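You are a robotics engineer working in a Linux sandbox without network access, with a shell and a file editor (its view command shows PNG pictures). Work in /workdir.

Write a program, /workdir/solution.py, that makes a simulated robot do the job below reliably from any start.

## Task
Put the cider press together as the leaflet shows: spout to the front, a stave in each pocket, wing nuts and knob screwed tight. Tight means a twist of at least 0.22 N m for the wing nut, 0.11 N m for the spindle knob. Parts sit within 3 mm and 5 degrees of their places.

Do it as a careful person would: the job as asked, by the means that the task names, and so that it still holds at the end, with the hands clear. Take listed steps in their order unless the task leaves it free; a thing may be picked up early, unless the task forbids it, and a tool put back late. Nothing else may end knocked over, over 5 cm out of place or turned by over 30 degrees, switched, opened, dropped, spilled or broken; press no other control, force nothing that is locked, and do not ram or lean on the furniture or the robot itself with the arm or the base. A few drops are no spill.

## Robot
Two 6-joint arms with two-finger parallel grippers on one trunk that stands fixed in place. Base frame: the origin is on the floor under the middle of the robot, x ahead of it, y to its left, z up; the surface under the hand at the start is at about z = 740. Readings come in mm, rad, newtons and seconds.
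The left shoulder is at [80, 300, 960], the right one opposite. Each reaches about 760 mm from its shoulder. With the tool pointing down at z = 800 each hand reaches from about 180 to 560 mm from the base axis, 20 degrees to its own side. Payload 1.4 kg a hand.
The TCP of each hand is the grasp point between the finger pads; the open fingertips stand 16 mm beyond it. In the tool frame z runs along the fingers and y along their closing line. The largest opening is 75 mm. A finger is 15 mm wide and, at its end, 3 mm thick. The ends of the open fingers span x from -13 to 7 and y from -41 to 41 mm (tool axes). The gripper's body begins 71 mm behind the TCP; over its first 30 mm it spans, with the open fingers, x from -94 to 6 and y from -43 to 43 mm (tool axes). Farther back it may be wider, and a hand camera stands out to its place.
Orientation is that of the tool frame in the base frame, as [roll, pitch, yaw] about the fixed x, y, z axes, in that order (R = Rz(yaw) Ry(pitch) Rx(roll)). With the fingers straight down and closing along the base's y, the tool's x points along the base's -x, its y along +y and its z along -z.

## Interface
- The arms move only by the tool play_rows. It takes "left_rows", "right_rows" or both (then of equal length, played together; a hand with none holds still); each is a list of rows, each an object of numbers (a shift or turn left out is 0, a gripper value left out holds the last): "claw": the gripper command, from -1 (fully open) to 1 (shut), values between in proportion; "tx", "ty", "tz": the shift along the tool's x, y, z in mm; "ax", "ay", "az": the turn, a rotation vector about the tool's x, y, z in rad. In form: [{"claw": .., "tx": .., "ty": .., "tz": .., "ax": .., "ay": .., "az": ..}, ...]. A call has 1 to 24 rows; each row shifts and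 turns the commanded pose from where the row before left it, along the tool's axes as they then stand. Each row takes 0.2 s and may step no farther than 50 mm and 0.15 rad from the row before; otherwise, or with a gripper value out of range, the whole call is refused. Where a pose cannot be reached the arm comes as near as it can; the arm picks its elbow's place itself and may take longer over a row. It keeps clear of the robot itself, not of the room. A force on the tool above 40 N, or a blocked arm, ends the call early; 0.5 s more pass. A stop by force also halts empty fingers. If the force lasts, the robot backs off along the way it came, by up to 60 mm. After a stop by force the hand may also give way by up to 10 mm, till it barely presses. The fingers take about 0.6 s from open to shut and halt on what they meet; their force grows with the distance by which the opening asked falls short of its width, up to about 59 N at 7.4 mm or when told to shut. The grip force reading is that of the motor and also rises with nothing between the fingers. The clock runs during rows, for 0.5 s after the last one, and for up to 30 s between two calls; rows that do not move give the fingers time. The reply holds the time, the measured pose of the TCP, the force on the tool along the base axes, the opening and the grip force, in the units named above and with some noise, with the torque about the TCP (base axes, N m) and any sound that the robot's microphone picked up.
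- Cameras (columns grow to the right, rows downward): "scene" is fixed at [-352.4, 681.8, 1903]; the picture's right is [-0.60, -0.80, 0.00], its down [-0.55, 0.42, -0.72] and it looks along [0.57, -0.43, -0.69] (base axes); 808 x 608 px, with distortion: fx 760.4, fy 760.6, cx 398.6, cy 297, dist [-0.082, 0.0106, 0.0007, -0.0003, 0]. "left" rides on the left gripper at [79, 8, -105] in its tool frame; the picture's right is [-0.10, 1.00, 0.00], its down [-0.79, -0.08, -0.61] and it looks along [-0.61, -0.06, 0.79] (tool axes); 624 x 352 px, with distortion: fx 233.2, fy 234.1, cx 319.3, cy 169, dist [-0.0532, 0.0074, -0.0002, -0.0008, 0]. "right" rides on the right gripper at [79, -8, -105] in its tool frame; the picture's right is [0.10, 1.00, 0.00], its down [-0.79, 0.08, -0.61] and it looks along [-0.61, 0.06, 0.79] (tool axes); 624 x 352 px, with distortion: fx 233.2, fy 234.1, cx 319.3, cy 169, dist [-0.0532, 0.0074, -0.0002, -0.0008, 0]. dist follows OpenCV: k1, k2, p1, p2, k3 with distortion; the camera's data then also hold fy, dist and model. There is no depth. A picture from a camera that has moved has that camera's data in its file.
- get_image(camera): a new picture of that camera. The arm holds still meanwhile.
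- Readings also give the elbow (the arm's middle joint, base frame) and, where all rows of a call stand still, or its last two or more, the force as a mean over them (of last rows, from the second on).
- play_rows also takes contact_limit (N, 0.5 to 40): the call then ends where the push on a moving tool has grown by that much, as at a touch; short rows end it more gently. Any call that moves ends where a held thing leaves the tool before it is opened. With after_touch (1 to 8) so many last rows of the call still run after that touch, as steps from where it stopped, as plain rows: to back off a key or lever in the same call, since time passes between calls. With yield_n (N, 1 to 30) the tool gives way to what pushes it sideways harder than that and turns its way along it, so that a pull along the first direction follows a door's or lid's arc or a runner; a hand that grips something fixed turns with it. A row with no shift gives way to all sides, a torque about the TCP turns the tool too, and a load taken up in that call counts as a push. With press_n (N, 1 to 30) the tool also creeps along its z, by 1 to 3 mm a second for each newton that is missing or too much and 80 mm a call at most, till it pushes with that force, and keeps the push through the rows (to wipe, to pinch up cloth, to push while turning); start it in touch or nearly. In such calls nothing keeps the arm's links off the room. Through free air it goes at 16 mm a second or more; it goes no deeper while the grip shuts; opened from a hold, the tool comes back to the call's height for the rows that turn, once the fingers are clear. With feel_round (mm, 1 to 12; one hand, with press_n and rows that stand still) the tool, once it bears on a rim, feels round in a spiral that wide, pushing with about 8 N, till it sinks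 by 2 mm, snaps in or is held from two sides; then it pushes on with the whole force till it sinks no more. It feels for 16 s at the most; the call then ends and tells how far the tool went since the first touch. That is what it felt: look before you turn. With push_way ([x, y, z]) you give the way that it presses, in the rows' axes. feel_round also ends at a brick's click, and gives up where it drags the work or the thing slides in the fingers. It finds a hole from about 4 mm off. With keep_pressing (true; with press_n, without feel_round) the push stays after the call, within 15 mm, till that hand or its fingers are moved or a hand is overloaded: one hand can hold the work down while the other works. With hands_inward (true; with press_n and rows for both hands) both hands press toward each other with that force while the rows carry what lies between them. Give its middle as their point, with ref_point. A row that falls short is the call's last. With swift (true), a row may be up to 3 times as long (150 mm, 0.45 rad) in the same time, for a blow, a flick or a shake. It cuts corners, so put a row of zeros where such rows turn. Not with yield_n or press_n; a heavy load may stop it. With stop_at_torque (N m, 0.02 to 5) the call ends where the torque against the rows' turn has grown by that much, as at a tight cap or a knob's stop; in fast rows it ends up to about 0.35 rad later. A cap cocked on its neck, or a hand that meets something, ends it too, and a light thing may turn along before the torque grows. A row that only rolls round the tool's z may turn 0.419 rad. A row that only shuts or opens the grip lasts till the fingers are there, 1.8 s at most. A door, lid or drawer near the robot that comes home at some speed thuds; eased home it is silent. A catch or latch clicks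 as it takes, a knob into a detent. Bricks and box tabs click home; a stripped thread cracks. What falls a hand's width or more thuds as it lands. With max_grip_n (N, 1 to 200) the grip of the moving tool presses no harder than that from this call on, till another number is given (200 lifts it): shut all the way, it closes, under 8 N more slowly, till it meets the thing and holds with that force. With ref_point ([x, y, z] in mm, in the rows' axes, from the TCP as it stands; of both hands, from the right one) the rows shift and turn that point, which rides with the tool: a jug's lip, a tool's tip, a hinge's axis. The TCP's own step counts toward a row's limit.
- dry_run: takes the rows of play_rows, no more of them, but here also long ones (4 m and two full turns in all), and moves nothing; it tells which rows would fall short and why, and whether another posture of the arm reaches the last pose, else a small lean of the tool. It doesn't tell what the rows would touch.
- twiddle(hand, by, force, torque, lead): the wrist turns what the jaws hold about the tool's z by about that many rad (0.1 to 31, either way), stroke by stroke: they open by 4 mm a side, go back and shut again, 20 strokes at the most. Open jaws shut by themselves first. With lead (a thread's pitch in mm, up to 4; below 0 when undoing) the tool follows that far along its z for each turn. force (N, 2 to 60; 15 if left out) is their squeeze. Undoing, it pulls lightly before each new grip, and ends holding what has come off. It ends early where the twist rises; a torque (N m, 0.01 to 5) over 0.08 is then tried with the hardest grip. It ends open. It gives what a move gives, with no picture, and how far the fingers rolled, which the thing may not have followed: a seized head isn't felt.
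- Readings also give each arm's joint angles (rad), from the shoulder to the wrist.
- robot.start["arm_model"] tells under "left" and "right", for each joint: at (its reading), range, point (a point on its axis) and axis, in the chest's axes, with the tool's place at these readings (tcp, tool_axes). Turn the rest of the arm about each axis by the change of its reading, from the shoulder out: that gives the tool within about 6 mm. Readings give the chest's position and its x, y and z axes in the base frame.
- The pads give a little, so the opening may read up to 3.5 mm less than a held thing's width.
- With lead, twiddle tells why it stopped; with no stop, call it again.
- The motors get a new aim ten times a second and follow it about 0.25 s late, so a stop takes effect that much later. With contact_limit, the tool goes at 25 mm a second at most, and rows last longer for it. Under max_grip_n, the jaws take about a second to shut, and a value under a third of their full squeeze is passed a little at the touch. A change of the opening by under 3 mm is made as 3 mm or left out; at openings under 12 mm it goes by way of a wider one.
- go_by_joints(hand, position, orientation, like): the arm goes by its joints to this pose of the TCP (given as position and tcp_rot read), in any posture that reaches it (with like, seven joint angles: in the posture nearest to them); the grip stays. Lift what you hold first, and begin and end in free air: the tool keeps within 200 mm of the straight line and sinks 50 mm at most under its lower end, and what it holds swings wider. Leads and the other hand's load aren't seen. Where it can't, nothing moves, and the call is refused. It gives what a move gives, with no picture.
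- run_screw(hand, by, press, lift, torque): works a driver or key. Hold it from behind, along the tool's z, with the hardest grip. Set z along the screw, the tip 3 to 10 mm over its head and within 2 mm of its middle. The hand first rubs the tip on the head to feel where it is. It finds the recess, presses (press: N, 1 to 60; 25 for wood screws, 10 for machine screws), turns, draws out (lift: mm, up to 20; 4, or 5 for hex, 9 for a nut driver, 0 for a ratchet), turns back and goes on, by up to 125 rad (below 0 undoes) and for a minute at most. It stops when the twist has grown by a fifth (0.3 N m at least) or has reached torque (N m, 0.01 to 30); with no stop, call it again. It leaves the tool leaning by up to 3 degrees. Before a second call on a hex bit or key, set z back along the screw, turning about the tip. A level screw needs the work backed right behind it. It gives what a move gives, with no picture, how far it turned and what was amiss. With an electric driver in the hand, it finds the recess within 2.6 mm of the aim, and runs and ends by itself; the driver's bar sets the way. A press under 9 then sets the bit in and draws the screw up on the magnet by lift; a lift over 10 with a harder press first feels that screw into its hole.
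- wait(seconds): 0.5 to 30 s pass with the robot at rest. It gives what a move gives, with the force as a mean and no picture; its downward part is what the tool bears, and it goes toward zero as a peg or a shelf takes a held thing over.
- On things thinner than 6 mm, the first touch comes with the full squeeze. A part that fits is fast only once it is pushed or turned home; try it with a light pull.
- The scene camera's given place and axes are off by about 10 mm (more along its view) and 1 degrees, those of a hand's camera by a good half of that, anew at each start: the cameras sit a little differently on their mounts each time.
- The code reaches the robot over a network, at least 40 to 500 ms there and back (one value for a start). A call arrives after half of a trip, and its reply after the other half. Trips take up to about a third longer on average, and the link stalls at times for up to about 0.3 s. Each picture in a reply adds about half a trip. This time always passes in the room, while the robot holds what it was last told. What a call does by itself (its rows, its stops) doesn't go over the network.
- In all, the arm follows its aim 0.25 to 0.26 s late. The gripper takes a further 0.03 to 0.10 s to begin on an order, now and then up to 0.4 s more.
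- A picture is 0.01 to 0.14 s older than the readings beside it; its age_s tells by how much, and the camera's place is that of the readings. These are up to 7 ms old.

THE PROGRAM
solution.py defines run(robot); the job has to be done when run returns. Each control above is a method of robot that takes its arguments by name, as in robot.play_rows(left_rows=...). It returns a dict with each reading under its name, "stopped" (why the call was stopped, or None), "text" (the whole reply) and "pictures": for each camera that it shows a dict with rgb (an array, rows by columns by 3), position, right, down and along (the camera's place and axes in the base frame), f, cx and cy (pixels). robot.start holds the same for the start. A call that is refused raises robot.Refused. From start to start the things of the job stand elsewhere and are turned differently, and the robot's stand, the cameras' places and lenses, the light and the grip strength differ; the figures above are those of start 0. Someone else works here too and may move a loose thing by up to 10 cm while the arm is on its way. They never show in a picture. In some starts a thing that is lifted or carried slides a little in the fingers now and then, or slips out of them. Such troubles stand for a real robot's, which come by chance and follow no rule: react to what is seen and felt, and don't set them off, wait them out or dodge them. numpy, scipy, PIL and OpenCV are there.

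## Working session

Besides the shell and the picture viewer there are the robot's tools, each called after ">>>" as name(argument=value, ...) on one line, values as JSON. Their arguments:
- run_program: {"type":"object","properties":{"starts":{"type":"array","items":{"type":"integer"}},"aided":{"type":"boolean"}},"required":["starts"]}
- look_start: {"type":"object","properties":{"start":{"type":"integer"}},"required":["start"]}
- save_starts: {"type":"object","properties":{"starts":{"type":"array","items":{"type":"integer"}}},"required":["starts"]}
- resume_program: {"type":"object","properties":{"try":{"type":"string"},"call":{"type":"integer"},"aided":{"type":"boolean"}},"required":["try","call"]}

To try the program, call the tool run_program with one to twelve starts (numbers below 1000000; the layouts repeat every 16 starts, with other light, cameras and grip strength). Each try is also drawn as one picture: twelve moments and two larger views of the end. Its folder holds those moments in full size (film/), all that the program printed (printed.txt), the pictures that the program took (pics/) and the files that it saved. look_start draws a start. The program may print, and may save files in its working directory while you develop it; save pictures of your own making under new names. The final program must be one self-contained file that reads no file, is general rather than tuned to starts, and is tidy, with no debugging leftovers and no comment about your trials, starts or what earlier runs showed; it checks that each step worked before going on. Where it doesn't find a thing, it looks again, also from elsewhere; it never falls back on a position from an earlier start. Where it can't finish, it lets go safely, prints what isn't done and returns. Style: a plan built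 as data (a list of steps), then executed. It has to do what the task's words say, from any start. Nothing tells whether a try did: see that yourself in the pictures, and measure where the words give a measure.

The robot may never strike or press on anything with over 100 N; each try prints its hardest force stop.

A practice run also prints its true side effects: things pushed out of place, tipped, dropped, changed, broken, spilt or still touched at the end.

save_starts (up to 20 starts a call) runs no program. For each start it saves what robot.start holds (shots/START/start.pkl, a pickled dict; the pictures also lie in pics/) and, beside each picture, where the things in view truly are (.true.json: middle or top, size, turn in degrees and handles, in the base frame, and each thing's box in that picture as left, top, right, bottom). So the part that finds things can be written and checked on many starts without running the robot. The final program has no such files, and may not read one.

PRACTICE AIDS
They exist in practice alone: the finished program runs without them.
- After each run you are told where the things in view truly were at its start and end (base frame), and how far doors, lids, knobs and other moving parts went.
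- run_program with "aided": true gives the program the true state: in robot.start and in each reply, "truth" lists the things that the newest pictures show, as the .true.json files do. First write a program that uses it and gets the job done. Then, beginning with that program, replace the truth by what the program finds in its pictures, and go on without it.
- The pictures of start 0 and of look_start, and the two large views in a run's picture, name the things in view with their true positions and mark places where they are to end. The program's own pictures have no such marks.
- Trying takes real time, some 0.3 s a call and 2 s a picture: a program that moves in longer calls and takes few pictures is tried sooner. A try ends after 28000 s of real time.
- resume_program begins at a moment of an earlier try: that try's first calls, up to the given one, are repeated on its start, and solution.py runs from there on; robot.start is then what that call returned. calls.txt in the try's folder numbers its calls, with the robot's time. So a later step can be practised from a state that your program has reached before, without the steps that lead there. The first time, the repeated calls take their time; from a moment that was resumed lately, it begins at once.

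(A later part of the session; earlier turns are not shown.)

```bash
cd /workdir; cat src/l_arms.py src/m_steps.py src/n_look.py
```

```text
# ---------------------------------------------------------------- moving the arms

# How far each joint trails its aim for friction, and how far it gives for each N m.
DEADBAND = np.array([0.05, 0.24, 0.16, 0.08, 0.08, 0.08]) * DEG
SOFTNESS = np.array([0.72, 0.72, 0.72, 5.7, 5.7, 5.7]) * DEG
ROW_MM, ROW_RAD, MOST_ROWS = 32.0, 0.11, 24
NO_PUSH = np.zeros(3)


class Mishap(Exception):
    """Something went otherwise than planned; a new look and a new try may mend it."""


class Arms:
    """The robot's controls, with the belief kept up to date."""

    def __init__(self, robot):
        self.robot, self.reply, self.belief = robot, robot.start, Belief()
        self.belief.begin(self.reply, self.reply["pictures"]["scene"])
        self.aim = {hand: tool_read(self.reply, hand) for hand in HANDS}
        self.sag = {hand: np.zeros(6) for hand in HANDS}

    def view(self, camera):
        return View(self.belief, camera, self.robot.get_image(camera=camera)["pictures"][camera])

    def play(self, hand, aims, opening=None, **options):
        """Command the tool through some poses; the answer says whether it got through them."""
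        aims = [pose for a, b in zip([self.aim[hand], *aims], aims) for pose in line(a, b, 48, 0.145)]
        rows = [dict(zip(("tx", "ty", "tz", "ax", "ay", "az"), six_of(inv(a) @ b).tolist()))
                for a, b in zip([self.aim[hand], *aims], aims)]
        if opening is not None:
            rows[0]["claw"] = float(np.clip(1 - 2 * opening / FULL_OPENING, -1, 1))
        for k in range(0, len(rows), MOST_ROWS):
            self.reply = self.robot.play_rows(**{hand + "_rows": rows[k:k + MOST_ROWS]}, **options)
            self.belief.read(self.reply)
            if self.reply["stopped"] or "out of reach" in self.reply["text"]:
                self.aim[hand] = tool_read(self.reply, hand)
                return False
        self.aim[hand] = aims[-1]
        return True

    def drive(self, hand, joints, opening=None, push=None, **options):
        """Take the joints through some readings, leading each by its friction and its load.

        A push (N, in the base's axes) is what the tool would exert if it were held at those readings.  Without one
        the way is taken to be free, and what the arm falls short tells the load's weight.
        """
        belief, frames = self.belief, links(hand, joints)
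        weight, centre = belief.load(hand)
        went = np.diff(np.r_[[belief.joints[hand]], joints], axis=0)
        lead = DEADBAND * np.clip(went / (0.15 * DEG), -1, 1) + self.sag[hand]
        lead += SOFTNESS * joint_torques(frames, centre, weight * UP + (0 if push is None else push))
        done = self.play(hand, list(links(hand, joints + lead)[-1]), opening, **options)
        self.short = joints[-1] - belief.joints[hand]
        if done and push is None:
            short, per_newton = self.short.copy(), SOFTNESS * joint_torques(frames, centre, UP)[-1]
            for name in belief.children(hand):
                more = per_newton @ short / (per_newton @ per_newton + (1.2 * DEG / weight) ** 2)
                belief.weights[kind_of(name)] += more
                short -= more * per_newton
            self.sag[hand] = np.clip(self.sag[hand] + short - 0.7 * np.clip(short, -0.2 * DEG, 0.2 * DEG), -DEG, DEG)
        return done

    def follow(self, hand, postures, opening=None):
        """Go by the joints through some postures, halting briefly at each."""
        joints = []
        for start, end in zip([self.belief.joints[hand], *postures], postures):
            tools = links(hand, np.linspace(start, end, 9))[-1]
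            rows = 8 * np.max([gap(a, b) for a, b in zip(tools, tools[1:])], 0) / (ROW_MM, ROW_RAD)
            part = np.linspace(0, 1, math.ceil(rows.max() * 1.15) + 2)[1:, None]
            joints += list(start + (end - start) * (part - 0.15 * np.sin(2 * PI * part) / (2 * PI)))
        return self.drive(hand, np.array(joints), opening)

    def trace(self, hand, poses, push=NO_PUSH, **options):
        """Go through some true poses while in touch with something."""
        tools = np.array([self.belief.reading_for(hand, pose) for pose in poses])
        return self.drive(hand, joints_for(hand, tools), push=push, **options)

    def twist(self, hand, axis):
        """The torque (N m) with which the last move left the tool pressing clockwise about a frame's z."""
        twists = adjoint(inv(axis)) @ joint_twists(self.belief.arm(hand)[0])
        return -np.linalg.solve(twists.T, self.short / SOFTNESS)[5]

    def steer(self, hand, pose, pace=ROW_MM, opening=None, **options):
        """Go straight to where the tool truly is at a pose."""
        tools = line(tool_read(self.reply, hand), self.belief.reading_for(hand, pose), pace, ROW_RAD)
        return self.drive(hand, joints_for(hand, tools), opening, **options)
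# ---------------------------------------------------------------- the plan

# A step puts a thing on another: the seats it may take, the yaws it may have there, how far above its seat it first
# meets what it goes onto or into, how far above the seat it may be let go, and the twist it must take (N m).
Step = collections.namedtuple("Step", "name on seats yaws entry drops torque", defaults=((0,), 0.0))
YOKE_SEAT = 158.0
POCKETS = [turn(2, angle) @ shift(56, 0, 3.2) for angle in POCKET_ANGLES]
POSTS = [shift(0, side * POST_Y, YOKE_SEAT + 43.6) for side in (1, -1)]

PLAN = [
    Step("pan", "base", [shift(z=BASE_TOP)], [0], 179.2),
    *(Step("stave", "pan", POCKETS, ALONG, 17.8, (0, 4, 8, 12, 14)) for _ in POCKETS),
    Step("hoop", "pan", [shift(z=85.8)], ALL_ROUND, 17.4, (8, 11)),
    Step("plate", "pan", [shift(z=21)], ALL_ROUND, 85.2),
    Step("yoke", "base", [shift(z=YOKE_SEAT)], ALONG, 39.6),
    *(Step("washer", "base", POSTS, ALL_ROUND, 14.1, (5, 7, 9)) for _ in POSTS),
    *(Step("nut", "base", [post @ shift(z=2.5) for post in POSTS], ALL_ROUND, 11.6, (9,), 0.22) for _ in POSTS),
    Step("wheel", "yoke", [shift(z=80)], degrees(0, 270, 90), 22.4),
    Step("knob", "yoke", [shift(z=93.7)], ALL_ROUND, 9.0, (6,), 0.11)]
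HOVER = 9.0


def seat_places(step, seats):
    return [Place(step.on, seat @ stand(0, 0, drop, yaw), step.entry - drop + HOVER, drop, 0.8 * (step.torque > 0),
                  (drop - step.drops[0]) / 4, True) for seat in seats for yaw in step.yaws for drop in step.drops]


def pocket_order(belief, stave, step):
    """The order of the pockets, planned backward: the one that is easiest beside all the others comes last."""
    pan, left, order = belief.pose(step.on), list(step.seats), []
    while left:
        left.sort(key=lambda seat: (pan @ seat)[0, 3])
        costs = []
        while len(costs) < len(left) and min(costs, default=np.inf) > 4:
            seat = left[len(costs)]
            standing = [(shape_of(stave), pan @ other) for other in left if other is not seat]
            found = Transfers(belief, stave, seat_places(step, [seat]), standing, without=STAVES).search()
            costs.append(found.cost if found else 100)
        order.insert(0, left.pop(int(np.argmin(costs))))
    return order
# ---------------------------------------------------------------- getting about and looking

SOUGHT = ("leaflet", "pan", "wheel", "base", "rack", "plate", "hoop", "yoke", "cradle", "rest", *NUTS, "knob")
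# Postures that leave the scene camera a free view, and poses (of the left hand) that overlook the table.
PARKED = {hand: np.array([85 * SIDE[hand], -15, 125, 65, 0, 0]) * DEG for hand in HANDS}
LOOKOUTS = (((330, 370, 1020), 15, 15), ((340, 250, 1080), -15, 22), ((340, 150, 1010), -35, 12))
# How far a thing may be off and still count as seen where it was believed to be.
ASTRAY = spread(5, 6)


def lookout(hand, point, heading, tilt):
    return joints_for(hand, tool_pose(np.multiply(point, (1, SIDE[hand], 1)), heading * SIDE[hand] * DEG, tilt * DEG))


class Scout(Arms):
    """Arms that find their way and look at things."""

    def travel(self, hand, joints, opening=None):
        """Go to a posture by a free path; the other arm makes way if it must."""
        wide = self.belief.opening[hand] if opening is None else opening
        path = find_path(self.belief, hand, joints, wide)
        if path is None and find_path(self.belief, hand, joints, wide, False) is not None:
            self.go(OTHER[hand], REST[OTHER[hand]])
            path = find_path(self.belief, hand, joints, wide)
        if path is None:
            raise Mishap(f"the {hand} arm finds no free path")
        if not self.follow(hand, path[1:], opening):
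            raise Mishap(f"the {hand} arm was stopped on its way: {self.reply['stopped']}")

    def go(self, hand, joints):
        """Go to a posture if there is a free path; the answer says whether the arm is there."""
        if length(self.belief.joints[hand] - joints) < 0.1:
            return True
        path = find_path(self.belief, hand, joints, self.belief.opening[hand])
        return path is not None and self.follow(hand, path[1:])

    def make_way(self, hand, tools, opening):
        """Send the other arm to rest if it stands near any of the poses that this hand is to take."""
        room = Room(self.belief, hand)
        room.items = room.items[-1 - len(LIMBS):]
        if room.clearance(np.array(tools), opening, held_points(self.belief, hand)).min() < PATH_ROOM:
            self.go(OTHER[hand], REST[OTHER[hand]])

    def look(self, camera, *wanted, skip=(), most=3):
        view = self.view(camera)
        view.correct(wanted, skip, most)
        return view

    def survey(self):
        """Learn the cameras' mounts, the table and where every thing is."""
        for hand in HANDS:
            View(self.belief, hand, self.reply["pictures"][hand]).fit_mount(hand)
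        for hand in HANDS:
            self.follow(hand, [np.r_[self.belief.joints[hand][0], REST[hand][1:]], PARKED[hand]])
        scene = self.view("scene")
        scene.learn_tint()
        scene.find_table()
        self.seek_missing(scene)
        for pose in LOOKOUTS:
            for hand in HANDS:
                self.follow(hand, [lookout(hand, *pose)])
                view = self.view(hand)
                if pose is LOOKOUTS[0]:
                    view.learn_tint()
                view.correct(most=8)
                self.seek_missing(view)
        scene = self.look("scene", most=8)
        self.seek_missing(scene)

    def seek_missing(self, view):
        for name in SOUGHT:
            if name not in self.belief.local:
                view.seek(name)

    def free_hands(self, point):
        """The hands that hold nothing, the one nearer to a point first."""
        return sorted((hand for hand in HANDS if not self.belief.children(hand)),
                      key=lambda hand: length(shoulder(hand) - point))

    def take_post(self, hand, points, unlike=None, keep_off=(), stay=True):
        """Bring a hand's camera to where it sees some points, from aside of a line of sight if one is given."""
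        for joints in find_views(self.belief, hand, points, unlike, keep_off)[:5]:
            if joints is None:
                if stay:
                    return True
            elif (path := find_path(self.belief, hand, joints, FULL_OPENING)) is not None:
                return self.follow(hand, path[1:], FULL_OPENING)
        return False

    def inspect(self, name):
        """Look at a thing afresh; the answer says whether it is seen about where it is believed to be."""
        belief = self.belief
        points, middle = apply(belief.pose(name), shape_of(name).cloud()), belief.middle(name)
        points = points[::len(points) // 40 + 1]
        for hand in self.free_hands(middle):
            if self.take_post(hand, points, middle - belief.pose(hand + " camera")[:3, 3], stay=False):
                if self.look(hand, skip=[name]).match(name, slack=ASTRAY):
                    return True
        return False

    def search_views(self, near):
        """Ever more views of the table, beginning with those of a spot above it and of the table below that."""
        ring = np.array([(math.cos(a), math.sin(a), 0) for a in degrees(0, 330, 30)])
        unknown = [(boxes("table", ((-90, 90), (-90, 90), (0, 100))), shift(*near[:2], TABLE))]
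        for points in (near + 30 * ring + 10 * UP, np.r_[near[:2], TABLE + 30] + 100 * ring):
            for hand in self.free_hands(near):
                if self.take_post(hand, points, keep_off=unknown):
                    yield self.look(hand)
        for hand in HANDS:
            self.go(hand, PARKED[hand])
        yield self.look("scene", most=8)
        for pose, hand in itertools.product(LOOKOUTS, self.free_hands(near)):
            if self.go(hand, lookout(hand, *pose)):
                yield self.look(hand, most=6)

    def perches(self, name):
        """Where a thing may sit other than on the table: in its holder, or in its place in the press."""
        found = [(holder, pose) for holder, held in CONTENTS.items() if name in held for pose in held.values()]
        step = next((step for step in PLAN if step.name == kind_of(name)), None)
        if step and (step.on == "base" or self.belief.parent.get(step.on) == "base"):
            found += [(step.on, seat @ stand(0, 0, z, yaw)) for seat in step.seats
                      for z in ((0, step.entry - 2) if step.torque else (0,))
                      for yaw in (step.yaws[:12] if step.name == "nut" else step.yaws[:1])]
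        return [(parent, pose) for parent, pose in found if parent in self.belief.local]

    def find(self, name):
        """Search for a thing that is not where it was believed to be, or that was never seen."""
        belief = self.belief
        if (holder := belief.parent.get(name)) in CONTENTS and not self.inspect(holder):
            self.find(holder)
        near = belief.middle(name) if name in belief.local else np.r_[belief.table.mean(1), TABLE]
        near[2] = max(near[2], TABLE)
        if not any(view.seek_among(name, self.perches(name)) or view.seek(name) for view in self.search_views(near)):
            raise Mishap(f"the {name} is nowhere to be seen")
```

```bash
cd /workdir; cat src/o_handle.py src/p_screw.py
```

```text
# ---------------------------------------------------------------- taking and putting

# Where a held thing may wait beside or above the height from which it comes down.
STANDOFFS = np.array([(r * math.cos(a), r * math.sin(a), z) for z in (16, 8, 0)
                      for r, a in ((0, 0), *((20, a) for a in degrees(0, 330, 30)))])
# How a thing may have been nudged where it lies, and how it may have slid between the pads.
NUDGED, SLID = spread((9, 9, 1), (1, 1, 9)), spread((5, 0.3, 5), (3, 12, 3))


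def mating_points(name):
    """Where a thing first meets its place."""
    height = {"pan": 12.0, "yoke": 18.0}.get(kind_of(name))
    return np.array([(0, y, height) for y in (-POST_Y, POST_Y)] if height else [(0, 0, 0.0)])


def points_round(pose, name):
    """Points that an onlooker should see of a thing at a pose and of what it goes onto or into."""
    around = [(r * math.cos(a), r * math.sin(a), z) for r, z in ((20, 4), (20, -9)) for a in degrees(0, 300, 60)]
    return apply(pose, (mating_points(name)[:, None] + around).reshape(-1, 3))


class Handler(Scout):
    """Arms that take things and put them in their places."""

    def __init__(self, robot):
        super().__init__(robot)
        self.grips = {}

    def holds(self, hand):
        return abs(self.belief.opening[hand] + 1.5 - self.grips[hand].width) < 3

    def sight(self, name, hand, first):
        """See a thing with a hand's camera; at the first sight it, or its holder, may have been nudged."""
        belief = self.belief
        loose = belief.parent[name] if belief.parent[name] in CONTENTS else name
        belief.loosen(name, spread(0.5, 0.5))
        view = self.look(hand, skip=[loose, *belief.children(loose)])
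        seen = view.match(loose, slack=belief.own_axes(loose, NUDGED, shift(*belief.middle(loose))) if first else None)
        if not (seen if loose == name else view.match(name, slack=PERCHED)):
            raise Mishap(f"the {name} is not where it was")

    def fetch(self, name, hand, grip):
        """Take a thing, checking by eye where it lies and by the opening that it is held."""
        belief = self.belief

        def tool(far=0.0):
            pose = belief.pose(name) @ grip.pose
            return moved(pose, far * way_out(pose))

        planned = tool()
        self.make_way(hand, [planned, tool(BACK_OFF)], grip.opening)
        self.travel(hand, belief.joints_to_read(hand, tool(BACK_OFF)), grip.opening)
        for far in (22, 0):
            self.sight(name, hand, far > 0)
            if np.greater(gap(planned, tool()), (10, 0.2)).any():
                raise Mishap(f"the {name} has moved")
            self.steer(hand, tool(far), 12)
        for _ in range(2):
            if gap(belief.pose(hand), tool())[0] > 1.5:
                self.steer(hand, tool())
        self.play(hand, [self.aim[hand]], 0)
        self.grips[hand] = grip
        if not self.holds(hand):
            raise Mishap(f"the fingers closed to {belief.opening[hand]} mm on the {name}")
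        rise = lift_for(belief, name)
        belief.hang(name, hand)
        belief.local[name] = belief.local[name] @ grip.pose @ inv(grip.settled)
        belief.loosen(name, spread((0.7, 3, 0.7), (3, 1.5, 3)), belief.pose(hand) @ shift(*PAD))
        if grip.square:
            into = adjoint(grip.settled @ shift(*PAD))
            square = spread((50, 0.3, 50), (grip.square, 50, grip.square))
            belief.pin(name, hand, inv(grip.settled), into @ square @ into.T)
        self.steer(hand, moved(belief.pose(hand), rise * UP), 8)
        self.check_hold(name)

    def drag(self, name, hand, tool, pull):
        """Pull a ring nearer with the shut fingers hooked inside its rim."""
        belief, hook = self.belief, inv(self.belief.pose(name)) @ tool
        self.make_way(hand, [tool, moved(tool, pull)], 0)
        self.travel(hand, belief.joints_to_read(hand, moved(tool, 25 * UP)), 0)
        self.sight(name, hand, True)
        self.steer(hand, belief.pose(name) @ hook, 8)
        self.steer(hand, moved(belief.pose(name) @ hook, pull), 8, push=NO_PUSH)
        belief.local[name] = moved(belief.local[name], pull * (1 - 10 / length(pull)))
        belief.loosen(name, spread((8, 8, 0), (0, 0, 15)))
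        self.steer(hand, moved(belief.pose(hand), 35 * UP - 8 * unit(pull)), 12)

    def check_hold(self, name, *others):
        """See how a thing sits in the fingers; the answer is how far it has turned in them."""
        belief, hand = self.belief, self.belief.parent[name]
        if not self.holds(hand):
            raise Mishap(f"the {name} has left the fingers")
        before, pads = belief.local[name], belief.pose(hand) @ shift(*PAD)
        belief.loosen(name, spread((0.5, 0.05, 0.5), (0.1, 1, 0.1)), pads)
        view = self.view(hand)
        view.match(name, slack=belief.own_axes(name, SLID, pads))
        view.correct(others, skip=[name], most=2)
        return gap(before, belief.local[name])[1]

    def tool_for(self, name, place, height=0.0):
        """The tool's pose with which the held thing is that far above its place."""
        return moved(self.belief.pose(place.parent) @ place.pose @ inv(self.belief.local[name]), height * UP)

    def off(self, name, place):
        """How a thing is off its place, in the axes of that place."""
        return six_of(inv(self.belief.pose(place.parent) @ place.pose) @ self.belief.pose(name))

    def put(self, name, place):
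        belief, hand = self.belief, self.belief.parent[name]
        width = self.grips[hand].width
        self.make_way(hand, [self.tool_for(name, place, height) for height in (0, place.rise)], width)
        tools = np.array([moved(self.tool_for(name, place, place.rise), way) for way in STANDOFFS])
        joints = belief.joints_to_read(hand, tools)
        worth = np.minimum(Room(belief, hand).clearance(tools, width, held_points(belief, hand)), 12)
        worth += 300 * np.minimum(joint_room(joints) - LEAST_ROOM, 0)
        worth += STANDOFFS[:, 2] / 8 - np.hypot(*STANDOFFS.T[:2]) / 6
        self.travel(hand, joints[worth.argmax()])
        if self.check_hold(name) > 6 * DEG and self.grips[hand].firm:
            raise Mishap(f"the {name} has turned in the fingers")
        if place.twist:
            self.start_thread(name, place)
        elif place.final:
            self.insert(name, place)
            self.lower(name, place)
        else:
            self.steer(hand, self.tool_for(name, place, 5), 14, push=NO_PUSH)
        if not place.drop:
            self.steer(hand, self.tool_for(name, place, -1), 4, push=-belief.load(hand)[0] * UP)
        self.let_go(name, place)

    def doubt(self, name, place):
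        """How unsure it is where a thing's holes or foot are beside what they go onto or into."""
        cov = self.belief.relation(name, place.parent)[2]
        intos = [adjoint(shift(*-point))[:2] for point in mating_points(name)]
        return math.sqrt(max(np.linalg.eigvalsh(into @ cov @ into.T)[-1] for into in intos))

    def align(self, name, place, height, careful):
        """Bring a thing to a height above its place, by the hand's own camera and if need be by the other's."""
        belief, hand = self.belief, self.belief.parent[name]
        self.steer(hand, self.tool_for(name, place, height + 3))
        self.check_hold(name, place.parent)
        if careful or self.doubt(name, place) > 0.5:
            low = belief.links_at(hand, belief.joints_to_read(hand, self.tool_for(name, place)))
            sight = belief.pose(name)[:3, 3] - belief.pose(hand + " camera")[:3, 3]
            if self.take_post(OTHER[hand], points_round(belief.pose(name), name), sight, arm_shapes(low, FULL_OPENING / 2)):
                view = self.look(OTHER[hand], place.parent, skip=[name])
                view.match(name, slack=belief.own_axes(name, SLID, belief.pose(hand) @ shift(*PAD)))
        for _ in range(3):
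            self.steer(hand, self.tool_for(name, place, height))
            if length(self.off(name, place)[:2]) < 1.2:
                break

    def insert(self, name, place):
        """Get a thing started in or on its place: straight in, else feeling round with a light touch."""
        hand, entry = self.belief.parent[name], place.rise - HOVER
        for attempt in range(4):
            self.align(name, place, entry + 3, attempt > 0)
            self.steer(hand, self.tool_for(name, place, entry - 6), 1.5, push=NO_PUSH)
            for radius in (2.5, 4.5):
                if self.off(name, place)[2] < entry - 3:
                    return
                self.feel_round(name, place, entry - 1, radius)
            if self.off(name, place)[2] < entry - 3:
                return
            self.steer(hand, self.tool_for(name, place, place.rise), push=NO_PUSH)
        raise Mishap(f"the {name} does not go in")

    def lower(self, name, place):
        """Take a started thing down in stages, working it free where it catches."""
        hand, radii = self.belief.parent[name], [2, 3, 4, 5, 3, 5]
        while (height := self.off(name, place)[2]) > 3:
            goal = max(height - (35 if height > 45 else 14), 0)
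            self.steer(hand, self.tool_for(name, place, goal), 8 if height > 45 else 3, push=NO_PUSH)
            while (height := self.off(name, place)[2]) > goal + 3:
                if not radii:
                    raise Mishap(f"the {name} sticks {height:.0f} mm above its place")
                self.feel_round(name, place, height - 1, radii.pop(0))
                self.steer(hand, self.tool_for(name, place, goal), 3, push=NO_PUSH)

    def feel_round(self, name, place, height, radius):
        """Slide a thing round in a spiral under a light push, turning it to and fro, and then try it deeper."""
        belief, hand = self.belief, self.belief.parent[name]
        part = np.linspace(0, 1, 22)
        ways = np.c_[np.cos(part * 6 * PI), np.sin(part * 6 * PI), 0 * part] * (0.2 + 0.8 * part[:, None]) * radius
        yaws = np.sin(part * 4 * PI) * part * min(radius / shape_of(name).radius, 0.07)
        middle, axis = belief.reading_for(hand, self.tool_for(name, place, height)), belief.local[name]
        tools = [moved(middle @ axis @ turn(2, yaw) @ inv(axis), way) for way, yaw in zip(ways, yaws)]
        self.drive(hand, joints_for(hand, np.array([*tools, middle, moved(middle, -4 * UP)])), push=-0.8 * UP)

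    def start_thread(self, name, place):
        """Press a nut or knob on its thread and turn it, till a light pull no longer lifts it."""
        hand = self.belief.parent[name]
        turned = [place._replace(pose=place.pose @ turn(2, -angle)) for angle in np.linspace(0, place.twist, 10)]
        for attempt in range(6):
            self.align(name, place, place.rise - HOVER + 3, attempt > 0)
            self.steer(hand, self.tool_for(name, place), 1.5, push=-1.5 * UP)
            if attempt:
                self.feel_round(name, place, 0, 1.5 + 0.5 * attempt)
            self.trace(hand, [self.tool_for(name, each) for each in turned], -2.5 * UP)
            low = self.belief.pose(hand)
            self.steer(hand, moved(low, 8 * UP), 2, push=NO_PUSH)
            if self.belief.pose(hand)[2, 3] - low[2, 3] < 4.5:
                self.steer(hand, low, push=NO_PUSH)
                return
        raise Mishap(f"the {name} does not catch its thread")

    def let_go(self, name, place):
        """Open the fingers, draw back, and see where the thing has come to rest."""
        belief, hand = self.belief, self.belief.parent[name]
        belief.hang(name, place.parent)
        self.steer(hand, belief.pose(hand), opening=self.grips.pop(hand).opening, push=NO_PUSH)
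        belief.loosen(name, spread(1.5, 2))
        if not place.twist:
            belief.local[name] = shift(z=-place.drop) @ belief.local[name]
            belief.loosen(name, spread(4, 4))
            play = spread((1, 1, 0.4), (1.2, 1.2, 4)) if place.final else spread((4, 4, 1), (2, 2, 4))
            level = shift(*belief.pose(name)[:3, 3])
            belief.pin(name, place.parent, shift(z=-place.drop) @ place.pose, belief.own_axes(name, play, level))
        self.back_off(hand)
        if not self.look(hand, skip=[name]).match(name, slack=ASTRAY) and not self.inspect(name):
            raise Mishap(f"the {name} is not seen where it was let go")

    def back_off(self, hand):
        tool = self.belief.pose(hand)
        self.steer(hand, moved(tool, BACK_OFF * way_out(tool)), 15)
# ---------------------------------------------------------------- screwing

# For each kind of screw: its width between the pads, the opening that passes round it, the pads' height on it,
# its pitch, and the angles from its wings to the pads between which closing fingers take hold of it.
Screw = collections.namedtuple("Screw", "width opening height pitch window")
SCREWS = {"nut": Screw(18.8, 58, 12, 1.5, (-60 * DEG, 15 * DEG)), "knob": Screw(26, 40, 13.5, 1.25, (-PI, PI))}
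WING_ON_PAD = -24 * DEG
HEADINGS = degrees(-180, 175, 5)


def screw_tools(axis, screw, headings, tilt):
    """The tool's poses round a screw's axis."""
    return axis @ turn(2, np.asarray(headings)) @ tool_pose((0, 0, screw.height), 0, tilt) @ shift(*-PAD)


def find_sweep(belief, name, seat):
    """The hand and tilt that turn a screw farthest in one stroke, and the headings of that stroke, clockwise."""
    screw, home = SCREWS[kind_of(name)], belief.pose(belief.parent[name]) @ seat
    sweeps = []
    for hand, tilt in itertools.product(HANDS, degrees(10, 70, 10)):
        tools = screw_tools(home, screw, HEADINGS, tilt)
        free = joint_room(belief.joints_to_read(hand, np.array([tools, moved(tools, 12 * UP)]))).min(0) > LEAST_ROOM
        if free.any():
            free[free] = Room(belief, hand, [name], False).clearance(tools[free], screw.opening) > 0
            span = max((list(run) for ok, run in itertools.groupby(range(len(free)), free.__getitem__) if ok),
                       key=len, default=[])[::-1]
            sweeps.append((min(len(span), 31) - 4 * abs(tilt - 0.5), hand, tilt, HEADINGS[span]))
    if not sweeps or max(sweep[0] for sweep in sweeps) < 6:
        raise Mishap(f"no hand can turn the {name}")
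    return max(sweeps, key=lambda sweep: sweep[0])[1:]


class Fitter(Handler):
    """Arms that also run nuts and knobs down their threads."""

    def screw_down(self, name, seat, torque):
        """Turn a screw stroke by stroke till it lies on its seat and bears well over the twist asked for."""
        belief, screw = self.belief, SCREWS[kind_of(name)]
        hand, tilt, headings = find_sweep(belief, name, seat)

        def axis():
            return belief.pose(belief.parent[name]) @ seat @ shift(z=(inv(seat) @ belief.local[name])[2, 3])

        def heading():
            closing = (inv(axis()) @ belief.pose(hand))[:3, 1]
            return math.atan2(-closing[0], closing[1])

        def swing(to, **options):
            count = math.ceil(abs(to - heading()) / 0.13 + 0.01)
            return self.trace(hand, screw_tools(axis(), screw, np.linspace(heading(), to, count + 1)[1:], tilt), **options)

        middle = screw_tools(axis(), screw, headings[len(headings) // 2], tilt)
        self.make_way(hand, screw_tools(axis(), screw, headings, tilt), screw.opening)
        self.travel(hand, belief.joints_to_read(hand, moved(middle, 35 * way_out(middle))), screw.opening)
        self.look(hand, name)
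        self.steer(hand, screw_tools(axis(), screw, headings[len(headings) // 2], tilt), 10)
        stalls = 0
        for _ in range(60):
            self.look(hand, name, most=2)
            wings = yaw_of(inv(axis()) @ belief.pose(name))
            askew = wrap(headings - wings, PI)
            first = np.flatnonzero((askew > screw.window[0]) & (askew < screw.window[1]))[0]
            swing(headings[first])
            self.play(hand, [self.aim[hand]], 0)
            if abs(belief.opening[hand] + 1.5 - screw.width) > 3:
                raise Mishap(f"the fingers closed to {belief.opening[hand]} mm on the {name}")
            tight = not swing(headings[-1], stop_at_torque=torque) and self.tighten(hand, axis(), torque, headings[-1] - heading())
            went = heading() - headings[first] + min(askew[first] - WING_ON_PAD, 0)
            self.play(hand, [self.aim[hand]], screw.opening)
            belief.local[name] = belief.local[name] @ stand(0, 0, screw.pitch * went / (2 * PI), went)
            belief.loosen(name, spread((0.1, 0.1, 0.4), (0.5, 0.5, 15)))
            stalls = stalls + 1 if tight and (not stalls or went > -45 * DEG) else int(tight)
            if stalls == 2:
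                self.back_off(hand)
                self.look(hand, name)
                return
        raise Mishap(f"the {name} does not get tight")

    def tighten(self, hand, axis, torque, room):
        """Turn on in small steps; the answer says whether the twist stayed well above the one asked for."""
        tool, twists = self.belief.pose(hand), []
        for angle in np.arange(0, max(room, -50 * DEG), -4 * DEG)[1:]:
            self.trace(hand, [axis @ turn(2, angle) @ inv(axis) @ tool] * 2)
            twists.append(self.twist(hand, axis))
            if len(twists) > 2 and np.mean(twists[-3:]) > 2 * torque + 0.05:
                return True
        return False
```

```bash
cd /workdir; cat src/q_job.py dev/harness.py; cat dev/t18.py
```

```text
# ---------------------------------------------------------------- the job

ATTEMPTS = 10
EASY = 7.0


def seat_under(belief, name, step, seats, above=2.5):
    """The seat on which a thing sits, no more than so far above it, with the yaw that it has there; or None."""
    pose, height = inv(belief.pose(step.on)) @ belief.pose(name), shape_of(name).middle[2]
    for seat in seats:
        off = inv(seat) @ pose
        askew = min(abs(wrap(yaw_of(off) - yaw)) for yaw in step.yaws)
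        if length(off[:2, 3]) < 4 and -4 < off[2, 3] < above and lean_of(off) < 5 * DEG + 1 / height and askew < 0.15:
            return seat
    return None


class Job(Fitter):
    """The steps of the plan, each tried again after a mishap."""

    def __init__(self, robot):
        super().__init__(robot)
        self.seated, self.free_seats, self.failed, self.at_work = [], {}, [], None

    def do(self, step):
        self.failed, self.at_work = [], None
        for attempt in range(ATTEMPTS):
            try:
                if self.at_work:
                    self.recover(self.at_work)
                return self.fit(step)
            except (Mishap, self.robot.Refused) as mishap:
                print(f"{step.name}: {mishap}")
        raise Mishap(f"the {step.name} is not in its place")

    def choose(self, step):
        """The thing for a step: the one at work, else the nearest of its kind that is easily taken there."""
        belief = self.belief
        names = [name for name in PARTS if kind_of(name) == step.name and name not in self.seated]
        for name in (step.on, *names):
            if name not in belief.local:
                self.find(next((holder for holder, held in CONTENTS.items() if name in held and holder not in belief.local), name))
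        names.sort(key=lambda name: belief.pose(name)[0, 3])
        if step.name not in self.free_seats:
            self.free_seats[step.name] = pocket_order(belief, names[-1], step) if step.name == "stave" else list(step.seats)
        if self.at_work in names or len(names) == 1:
            return self.at_work if self.at_work in names else names[0]
        costs = []
        while len(costs) < len(names) and min(costs, default=np.inf) > EASY:
            found = Transfers(belief, names[len(costs)], seat_places(step, self.next_seats(step))).search()
            costs.append(found.cost if found else 100)
        return names[np.argmin(costs)]

    def next_seats(self, step):
        return self.free_seats[step.name][:1 if step.name == "stave" else None]

    def fit(self, step):
        belief, name = self.belief, self.choose(step)
        self.clear_way(step, name)
        free, seats, above = self.free_seats[step.name], self.next_seats(step), step.entry + 1 if step.torque else 2.5
        if belief.parent[name] in HANDS or seat_under(belief, name, step, seats, above) is None:
            self.bring(name, seat_places(step, seats), seat_places(step._replace(drops=step.drops[:1]), free[len(seats):]))
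        if seat_under(belief, name, step, seats, above) is None:
            self.inspect(name)
        if (seat := seat_under(belief, name, step, seats, above)) is None:
            raise Mishap(f"the {name} does not sit right")
        belief.hang(name, step.on)
        if step.torque:
            self.screw_down(name, seat, step.torque)
            if seat_under(belief, name, step, [seat]) is None:
                raise Mishap(f"the {name} is tight above its seat")
        belief.pin(name, step.on, seat @ turn(2, yaw_of(inv(seat) @ belief.local[name])), spread((0.8, 0.8, 0.4), (2, 2, 90)))
        free[:] = [other for other in free if other is not seat]
        self.seated.append(name)

    def clear_way(self, step, name):
        """Move aside any loose part that lies where this step's thing is to come down."""
        belief = self.belief
        way = np.concatenate([apply(belief.pose(step.on) @ seat @ shift(z=z), shape_of(name).cloud())
                              for seat in step.seats for z in range(0, 60, 10)])
        for other in belief.things():
            if other in PARTS and other not in (name, *self.seated) and belief.parent[other] is None:
                if shape_of(other).distances(apply(inv(belief.pose(other)), way)).min() < 15:
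                    self.bring(other, spare_places(belief, other, belief.middle(step.on)))

    def bring(self, name, goals, vias=()):
        """Take a thing to one of some places, by way of the table or some others if one grip will not do."""
        belief, self.at_work = self.belief, name
        for _ in range(10):
            held = self.grips.get(belief.parent[name])
            transfer = Transfers(belief, name, goals, failed=self.failed, held=held).search()
            if transfer is None or transfer.cost > 14:
                search = Transfers(belief, name, goals, failed=self.failed, held=held).search
                transfer = search([*vias, *spare_places(belief, name)]) or transfer
            if transfer is None:
                self.open_up(name, goals)
                continue
            self.failed.append((transfer.hand, transfer.grip, transfer.place if held else None))
            if held:
                self.put(name, transfer.place)
            else:
                self.fetch(name, transfer.hand, transfer.grip)
            self.failed.pop()
            if held and any(transfer.place is goal for goal in goals):
                return
        raise Mishap(f"the {name} does not get to its place")

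    def open_up(self, name, goals):
        """No grip will do: move aside a loose part that is in the hand's way, or pull the thing nearer."""
        belief = self.belief
        if belief.parent[name] not in HANDS:
            near = {other: length(belief.middle(other) - belief.middle(name)) - shape_of(other).radius
                    for other in belief.children(None) if other in PARTS and other != name}
            for other in sorted((other for other in near if near[other] < 120), key=near.get):
                if Transfers(belief, name, goals, without=[other]).search(spare_places(belief, name)):
                    self.bring(other, spare_places(belief, other, belief.middle(name)))
                    self.at_work = name
                    return
            if kind_of(name) in HOOKS and (hook := find_hook(belief, name)):
                self.drag(name, *hook)
                return self.inspect(name) or self.find(name)
        raise Mishap(f"no grip takes the {name} to its place")

    def recover(self, name):
        """After a mishap: get clear, and see where the thing at work is now."""
        belief, lost = self.belief, name not in self.belief.local
        for hand in HANDS:
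            if belief.children(hand) and self.holds(hand):
                self.steer(hand, moved(belief.pose(hand), lift_for(belief, name) * UP), 8, push=NO_PUSH)
                self.check_hold(name)
                return
            if belief.children(hand):
                belief.hang(name, None)
                belief.local[name] = moved(belief.local[name], (TABLE - 150 - belief.middle(name)[2]) * UP)
                lost = True
            if hand in self.grips:
                self.steer(hand, belief.pose(hand), opening=self.grips.pop(hand).opening, push=NO_PUSH)
            if Room(belief, hand).clearance(belief.pose(hand)[None], belief.opening[hand])[0] < 8:
                self.back_off(hand)
        if lost or not self.inspect(name):
            self.find(name)

    def withdraw(self):
        """Set down whatever is still held, and take both hands well away."""
        for hand in HANDS:
            for name in self.belief.children(hand):
                try:
                    self.bring(name, spare_places(self.belief, name))
                except (Mishap, self.robot.Refused):
                    self.steer(hand, moved(self.belief.pose(hand), -300 * UP), contact_limit=10)
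                    self.play(hand, [self.aim[hand]], FULL_OPENING)
                    self.belief.forget(name)
                    self.back_off(hand)
        for hand in HANDS:
            if not self.go(hand, REST[hand]):
                self.back_off(hand)


def run(robot):
    job, left = Job(robot), list(PLAN)
    try:
        job.survey()
        while left:
            job.do(left[0])
            left.pop(0)
    except (Mishap, robot.Refused) as mishap:
        print(f"Giving up: {mishap}.  Not done: {', '.join(step.name for step in left)}.")
    job.withdraw()
"""Development harness: logs calls, saves checkpoints, resumes."""
import sys,os,glob,pickle,time,json,traceback,functools
sys.path.insert(0,'/workdir/dev')
import built as S
from built import *
np.set_printoptions(precision=1,suppress=True,linewidth=190)
cv2.setNumThreads(1)
class Spy:
    def __init__(s,robot,n=0):
        s.robot,s.start,s.n,s.Refused=robot,robot.start,n,robot.Refused;s.f=open('log.txt','w');s.t=time.time();s.job=None;s.pic=0
    def say(s,*a): print('%d|%.0fs'%(s.n,time.time()-s.t),*a,file=s.f,flush=True)
    def __getattr__(s,name):
        def call(**k):
            r=getattr(s.robot,name)(**k);s.n+=1
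            if name=='get_image':
                s.last=(k['camera'],r['pictures'][k['camera']],r.get('truth'))
            else:
                hs=[h for h in HANDS if h+'_rows' in k or k.get('hand')==h] or HANDS
                rows=k.get(hs[0]+'_rows',[]);extra={a:(np.round(b,2).tolist() if isinstance(b,(list,float)) else b) for a,b in k.items() if 'rows' not in a}
                notes=[l for l in r['text'].split('\n') if not l.startswith(('time_s','left','right','chest'))]
                s.say('   ',name[:4],len(rows),extra or '',*[f"{h[0]} {np.array(r[h+'_position'])} F{np.array(r[h+'_wrist_force'])} T{r[h+'_ft_torque']} w{r[h+'_grip_width']}" for h in hs],*notes)
            return r
        return call
def wrap_all(spy):
    def wrap(cls,name,before=None,after=None):
        f=getattr(cls,name);f=getattr(f,'orig',f)
        def g(self,*a,**k):
            if before:before(self,*a,**k)
            r=f(self,*a,**k)
            if after:after(self,r,*a,**k)
            return r
        g.orig=f;setattr(cls,name,g)
    def viewed(j,v,cam):
        b=dict(j.belief.__dict__);b['cov']=b['cov'].astype('f4');v.n=spy.n
        pickle.dump(dict(cam=cam,pic={k:x for k,x in spy.last[1].items()},belief=b,truth=spy.last[2]),open(f'v{spy.n:04d}.pkl','wb'))
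    wrap(Arms,'view',after=viewed)
    def matched(v,r,name,*a,**k):
        f=v.fits[name];spy.say('      ',v.camera[0].upper(),name,'ok' if r else 'NO','sup %.2f seen %d sur %.0f'%(f.support,f.seen,getattr(f,'surprise',-1)),*((f.offset[:3],f.offset[3:]/DEG) if hasattr(f,'offset') else ()))
        if hasattr(v,'n'):pickle.dump((v.belief.shapes(v.camera).keys().__len__(),{n:p for n,(s,p) in v.belief.shapes(v.camera).items()}),open(f'p{v.n:04d}.pkl','wb'))
    wrap(View,'match',after=matched)
    wrap(View,'seek',after=lambda v,r,name,*a,**k:spy.say('      seek',name,r))
    def offed(j,r,name,place): spy.say('     off',name,r[:3],r[3:]/DEG)
    wrap(Handler,'off',after=offed)
    wrap(Handler,'doubt',after=lambda j,r,*a:spy.say('     doubt %.2f'%r,'weight %.2f'%j.belief.weights[kind_of(a[0])]))
    ti=lambda T:round(math.degrees(math.acos(min(1,-T[2,2]))))
    wrap(Handler,'fetch',before=lambda j,n,h,g:spy.say('FETCH',n,h,'w',g.width,'tilt',ti(j.belief.pose(n)@g.pose),'at',j.belief.pose(n)[:3,3]))
    wrap(Handler,'put',before=lambda j,n,p:spy.say('PUT',n,p.parent,p.pose[:3,3],'yaw %.0f'%(yaw_of(p.pose)/DEG),'tilt',ti(j.tool_for(n,p)),'drop',p.drop),after=lambda j,r,n,p:j.off(n,p))
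    wrap(Arms,'twist',after=lambda j,r,h,ax:spy.say('     twist %.2f'%r,'lag',(j.short/DEG).round(1)))
    wrap(Scout,'travel',before=lambda j,h,*a:spy.say('  travel',h))
    wrap(Scout,'inspect',before=lambda j,n:spy.say('INSPECT',n))
    wrap(Scout,'find',before=lambda j,n:spy.say('FIND',n))
    wrap(Mishap,'__init__',before=lambda e,*a:spy.say('MISHAP',*a))
def save(job,spy,k,tag=''):
    d={a:b for a,b in job.__dict__.items() if a!='robot'};d['reply']={a:b for a,b in d['reply'].items() if a!='pictures'}
    pickle.dump((spy.n,k,d),open('c%04d.pkl'%spy.n,'wb'));spy.say('CHECKPOINT',k,tag)
    with open('/workdir/dev/checkpoints.txt','a') as f:f.write(json.dumps([os.getcwd()+'/c%04d.pkl'%spy.n,d['reply']['left_position'],d['reply']['right_position']])+'\n')
def begin(robot):
    """The job and the number of the next step; resumes where a checkpoint has the same readings."""
    spy=Spy(robot);wrap_all(spy)
    if robot.start.get('time_s',0)==0 and 'scene' in robot.start.get('pictures',{}) and 'left_position' in robot.start:
        job=Job(spy);job.survey();job.robot.wait(seconds=0.5);save(job,spy,0);return job,spy,0
    r=robot.start;here=np.r_[r['left_position'],r['right_position']]
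    C=[json.loads(l) for l in open('/workdir/dev/checkpoints.txt')][::-1]
    path=min(C,key=lambda c:round(np.abs(np.r_[c[1],c[2]]-here).max()))
    n,k,d=pickle.load(open(path[0],'rb'));print('resumed',path[0],'step',k,'off %.1f'%np.abs(np.r_[path[1],path[2]]-here).max())
    job=Job.__new__(Job);job.__dict__.update(d);job.robot=spy;spy.n=n;job.reply=r;job.__dict__.setdefault('free_seats',d.get('seats'));job.belief.__dict__.setdefault('weights',dict(WEIGHTS));job.belief.read(r);return job,spy,k
def steps(robot,last=99,count=99,only=None):
    job,spy,k0=begin(robot)
    for k in only or range(k0,min(last+1,len(PLAN),k0+count)):
        t=time.time();n=spy.n
        try: job.do(PLAN[k])
        except Mishap as e: print('step',k,'MISHAP',e);break
        job.robot.wait(seconds=0.5);save(job,spy,k+1);print('step',k,PLAN[k].name,'done: call',spy.n,'(%d calls, %.0f s)'%(spy.n-n,time.time()-t))
    return job,spy
def whole(robot):
    job,spy=steps(robot);job.withdraw()
"""Dry planning of a whole layout with the real Job logic and stubbed motion."""
import sys;sys.path.insert(0,'dev')
from t26 import *
import time,os
cv2.setNumThreads(1)
ti=lambda T:round(math.degrees(math.acos(min(1,-T[2,2]))))
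class Dry(Job):
    def __init__(s,B):
        s.belief=B;s.grips={};s.seated,s.free_seats,s.failed,s.at_work=[],{},[],None;s.out='';s.last=None
        o=Transfers.search
        if not hasattr(o,'orig'):
            def se(T,*a):
                r=o(T,*a)
                if r and T.held is None:Dry.cost=r.cost
                return r
            se.orig=o;Transfers.search=se
    def fetch(s,n,h,g):
        B=s.belief;T=B.pose(n)@g.pose;s.t=ti(T)
        s.out+=f" {n[-1] if 'stave' in n else n[:2]}:{h[0]}w{g.width:.0f}{'L' if gap(g.pose,g.settled)[1]>.01 else ''}t{ti(T)}c{Dry.cost:.0f}"
        s.q=B.joints[h];B.joints[h]=B.joints_to_read(h,moved(T,lift_for(B,n)*UP));B.tools={};B.parent[n]=h;B.local[n]=inv(g.settled);s.grips[h]=g
    def put(s,n,p):
        B=s.belief;h=B.parent[n];t=ti(s.tool_for(n,p));s.grips.pop(h);B.joints[h]=s.q;B.tools={}
        s.out+=(f'/{t}' if abs(t-s.t)>2 else '')+(f"d{p.drop}" if p.drop and 'stave' in n else '')+(f"@{yaw_of(shift())+math.degrees(math.atan2(p.pose[1,3],p.pose[0,3])):.0f}" if 'stave' in n and p.final else '')+('' if p.final else '>' if p.parent is None else '>>')
        B.parent[n]=p.parent;B.local[n]=shift(z=-p.drop)@p.pose if not p.final else p.pose@shift(z=-p.drop)
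        if p.final and lean_of(B.local[n])>0.01 and not PLAN_OF[kind_of(n)].torque:
            st=PLAN_OF[kind_of(n)];seat=min(st.seats,key=lambda q:length(q[:3,3]-p.pose[:3,3]));B.local[n]=seat@turn(2,yaw_of(inv(seat)@p.pose))
    def drag(s,n,h,tool,pull):
        s.out+=' [drag %s t%d %.0f]'%(h[0],ti(tool),length(pull));s.belief.local[n]=moved(s.belief.local[n],pull*(1-10/length(pull)))
    def inspect(s,n):return True
    def find(s,n):raise Mishap('unknown '+n)
    def screw_down(s,n,seat,t):
        h,tilt,a=find_sweep(s.belief,n,seat);s.out+=f'~{h[0]}{len(a)*5}'
PLAN_OF={st.name:st for st in PLAN}
def force(J,st):
    B=J.belief;J.grips={};seats=J.free_seats.setdefault(st.name,list(st.seats))
    n=J.at_work if J.at_work and kind_of(J.at_work)==st.name and J.at_work not in J.seated else min((n for n in PARTS if kind_of(n)==st.name and n not in J.seated),key=lambda n:B.pose(n)[0,3])
    B.parent[n]=st.on;B.local[n]=seats.pop(0);J.seated.append(n)
    if st.name=='pan' and B.parent['yoke'] is None and abs(B.middle('yoke')[0]-B.pose('base')[0,3])<110:B.parent['yoke']='cradle';B.local['yoke']=shift(z=9.2)
def plan(s,show=None,stop=None,B=None):
    J=Dry(B or load(s));t0=time.time()
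    for k,st in enumerate(PLAN):
        J.failed,J.at_work=[],None
        if k==stop:n=J.choose(st);return J.belief,n,seat_places(st,J.next_seats(st))
        if show and st.name not in show:force(J,st);continue
        try:J.fit(st)
        except Mishap as e:J.out+=f' FAIL{k}({str(e)[:24]})';force(J,st)
    print(f'{s}:',J.out,'%.0fs'%(time.time()-t0),flush=True)
if __name__=='__main__':
  for s in map(int,sys.argv[1:]):plan(s,os.environ.get('ONLY','').split() or None)
```

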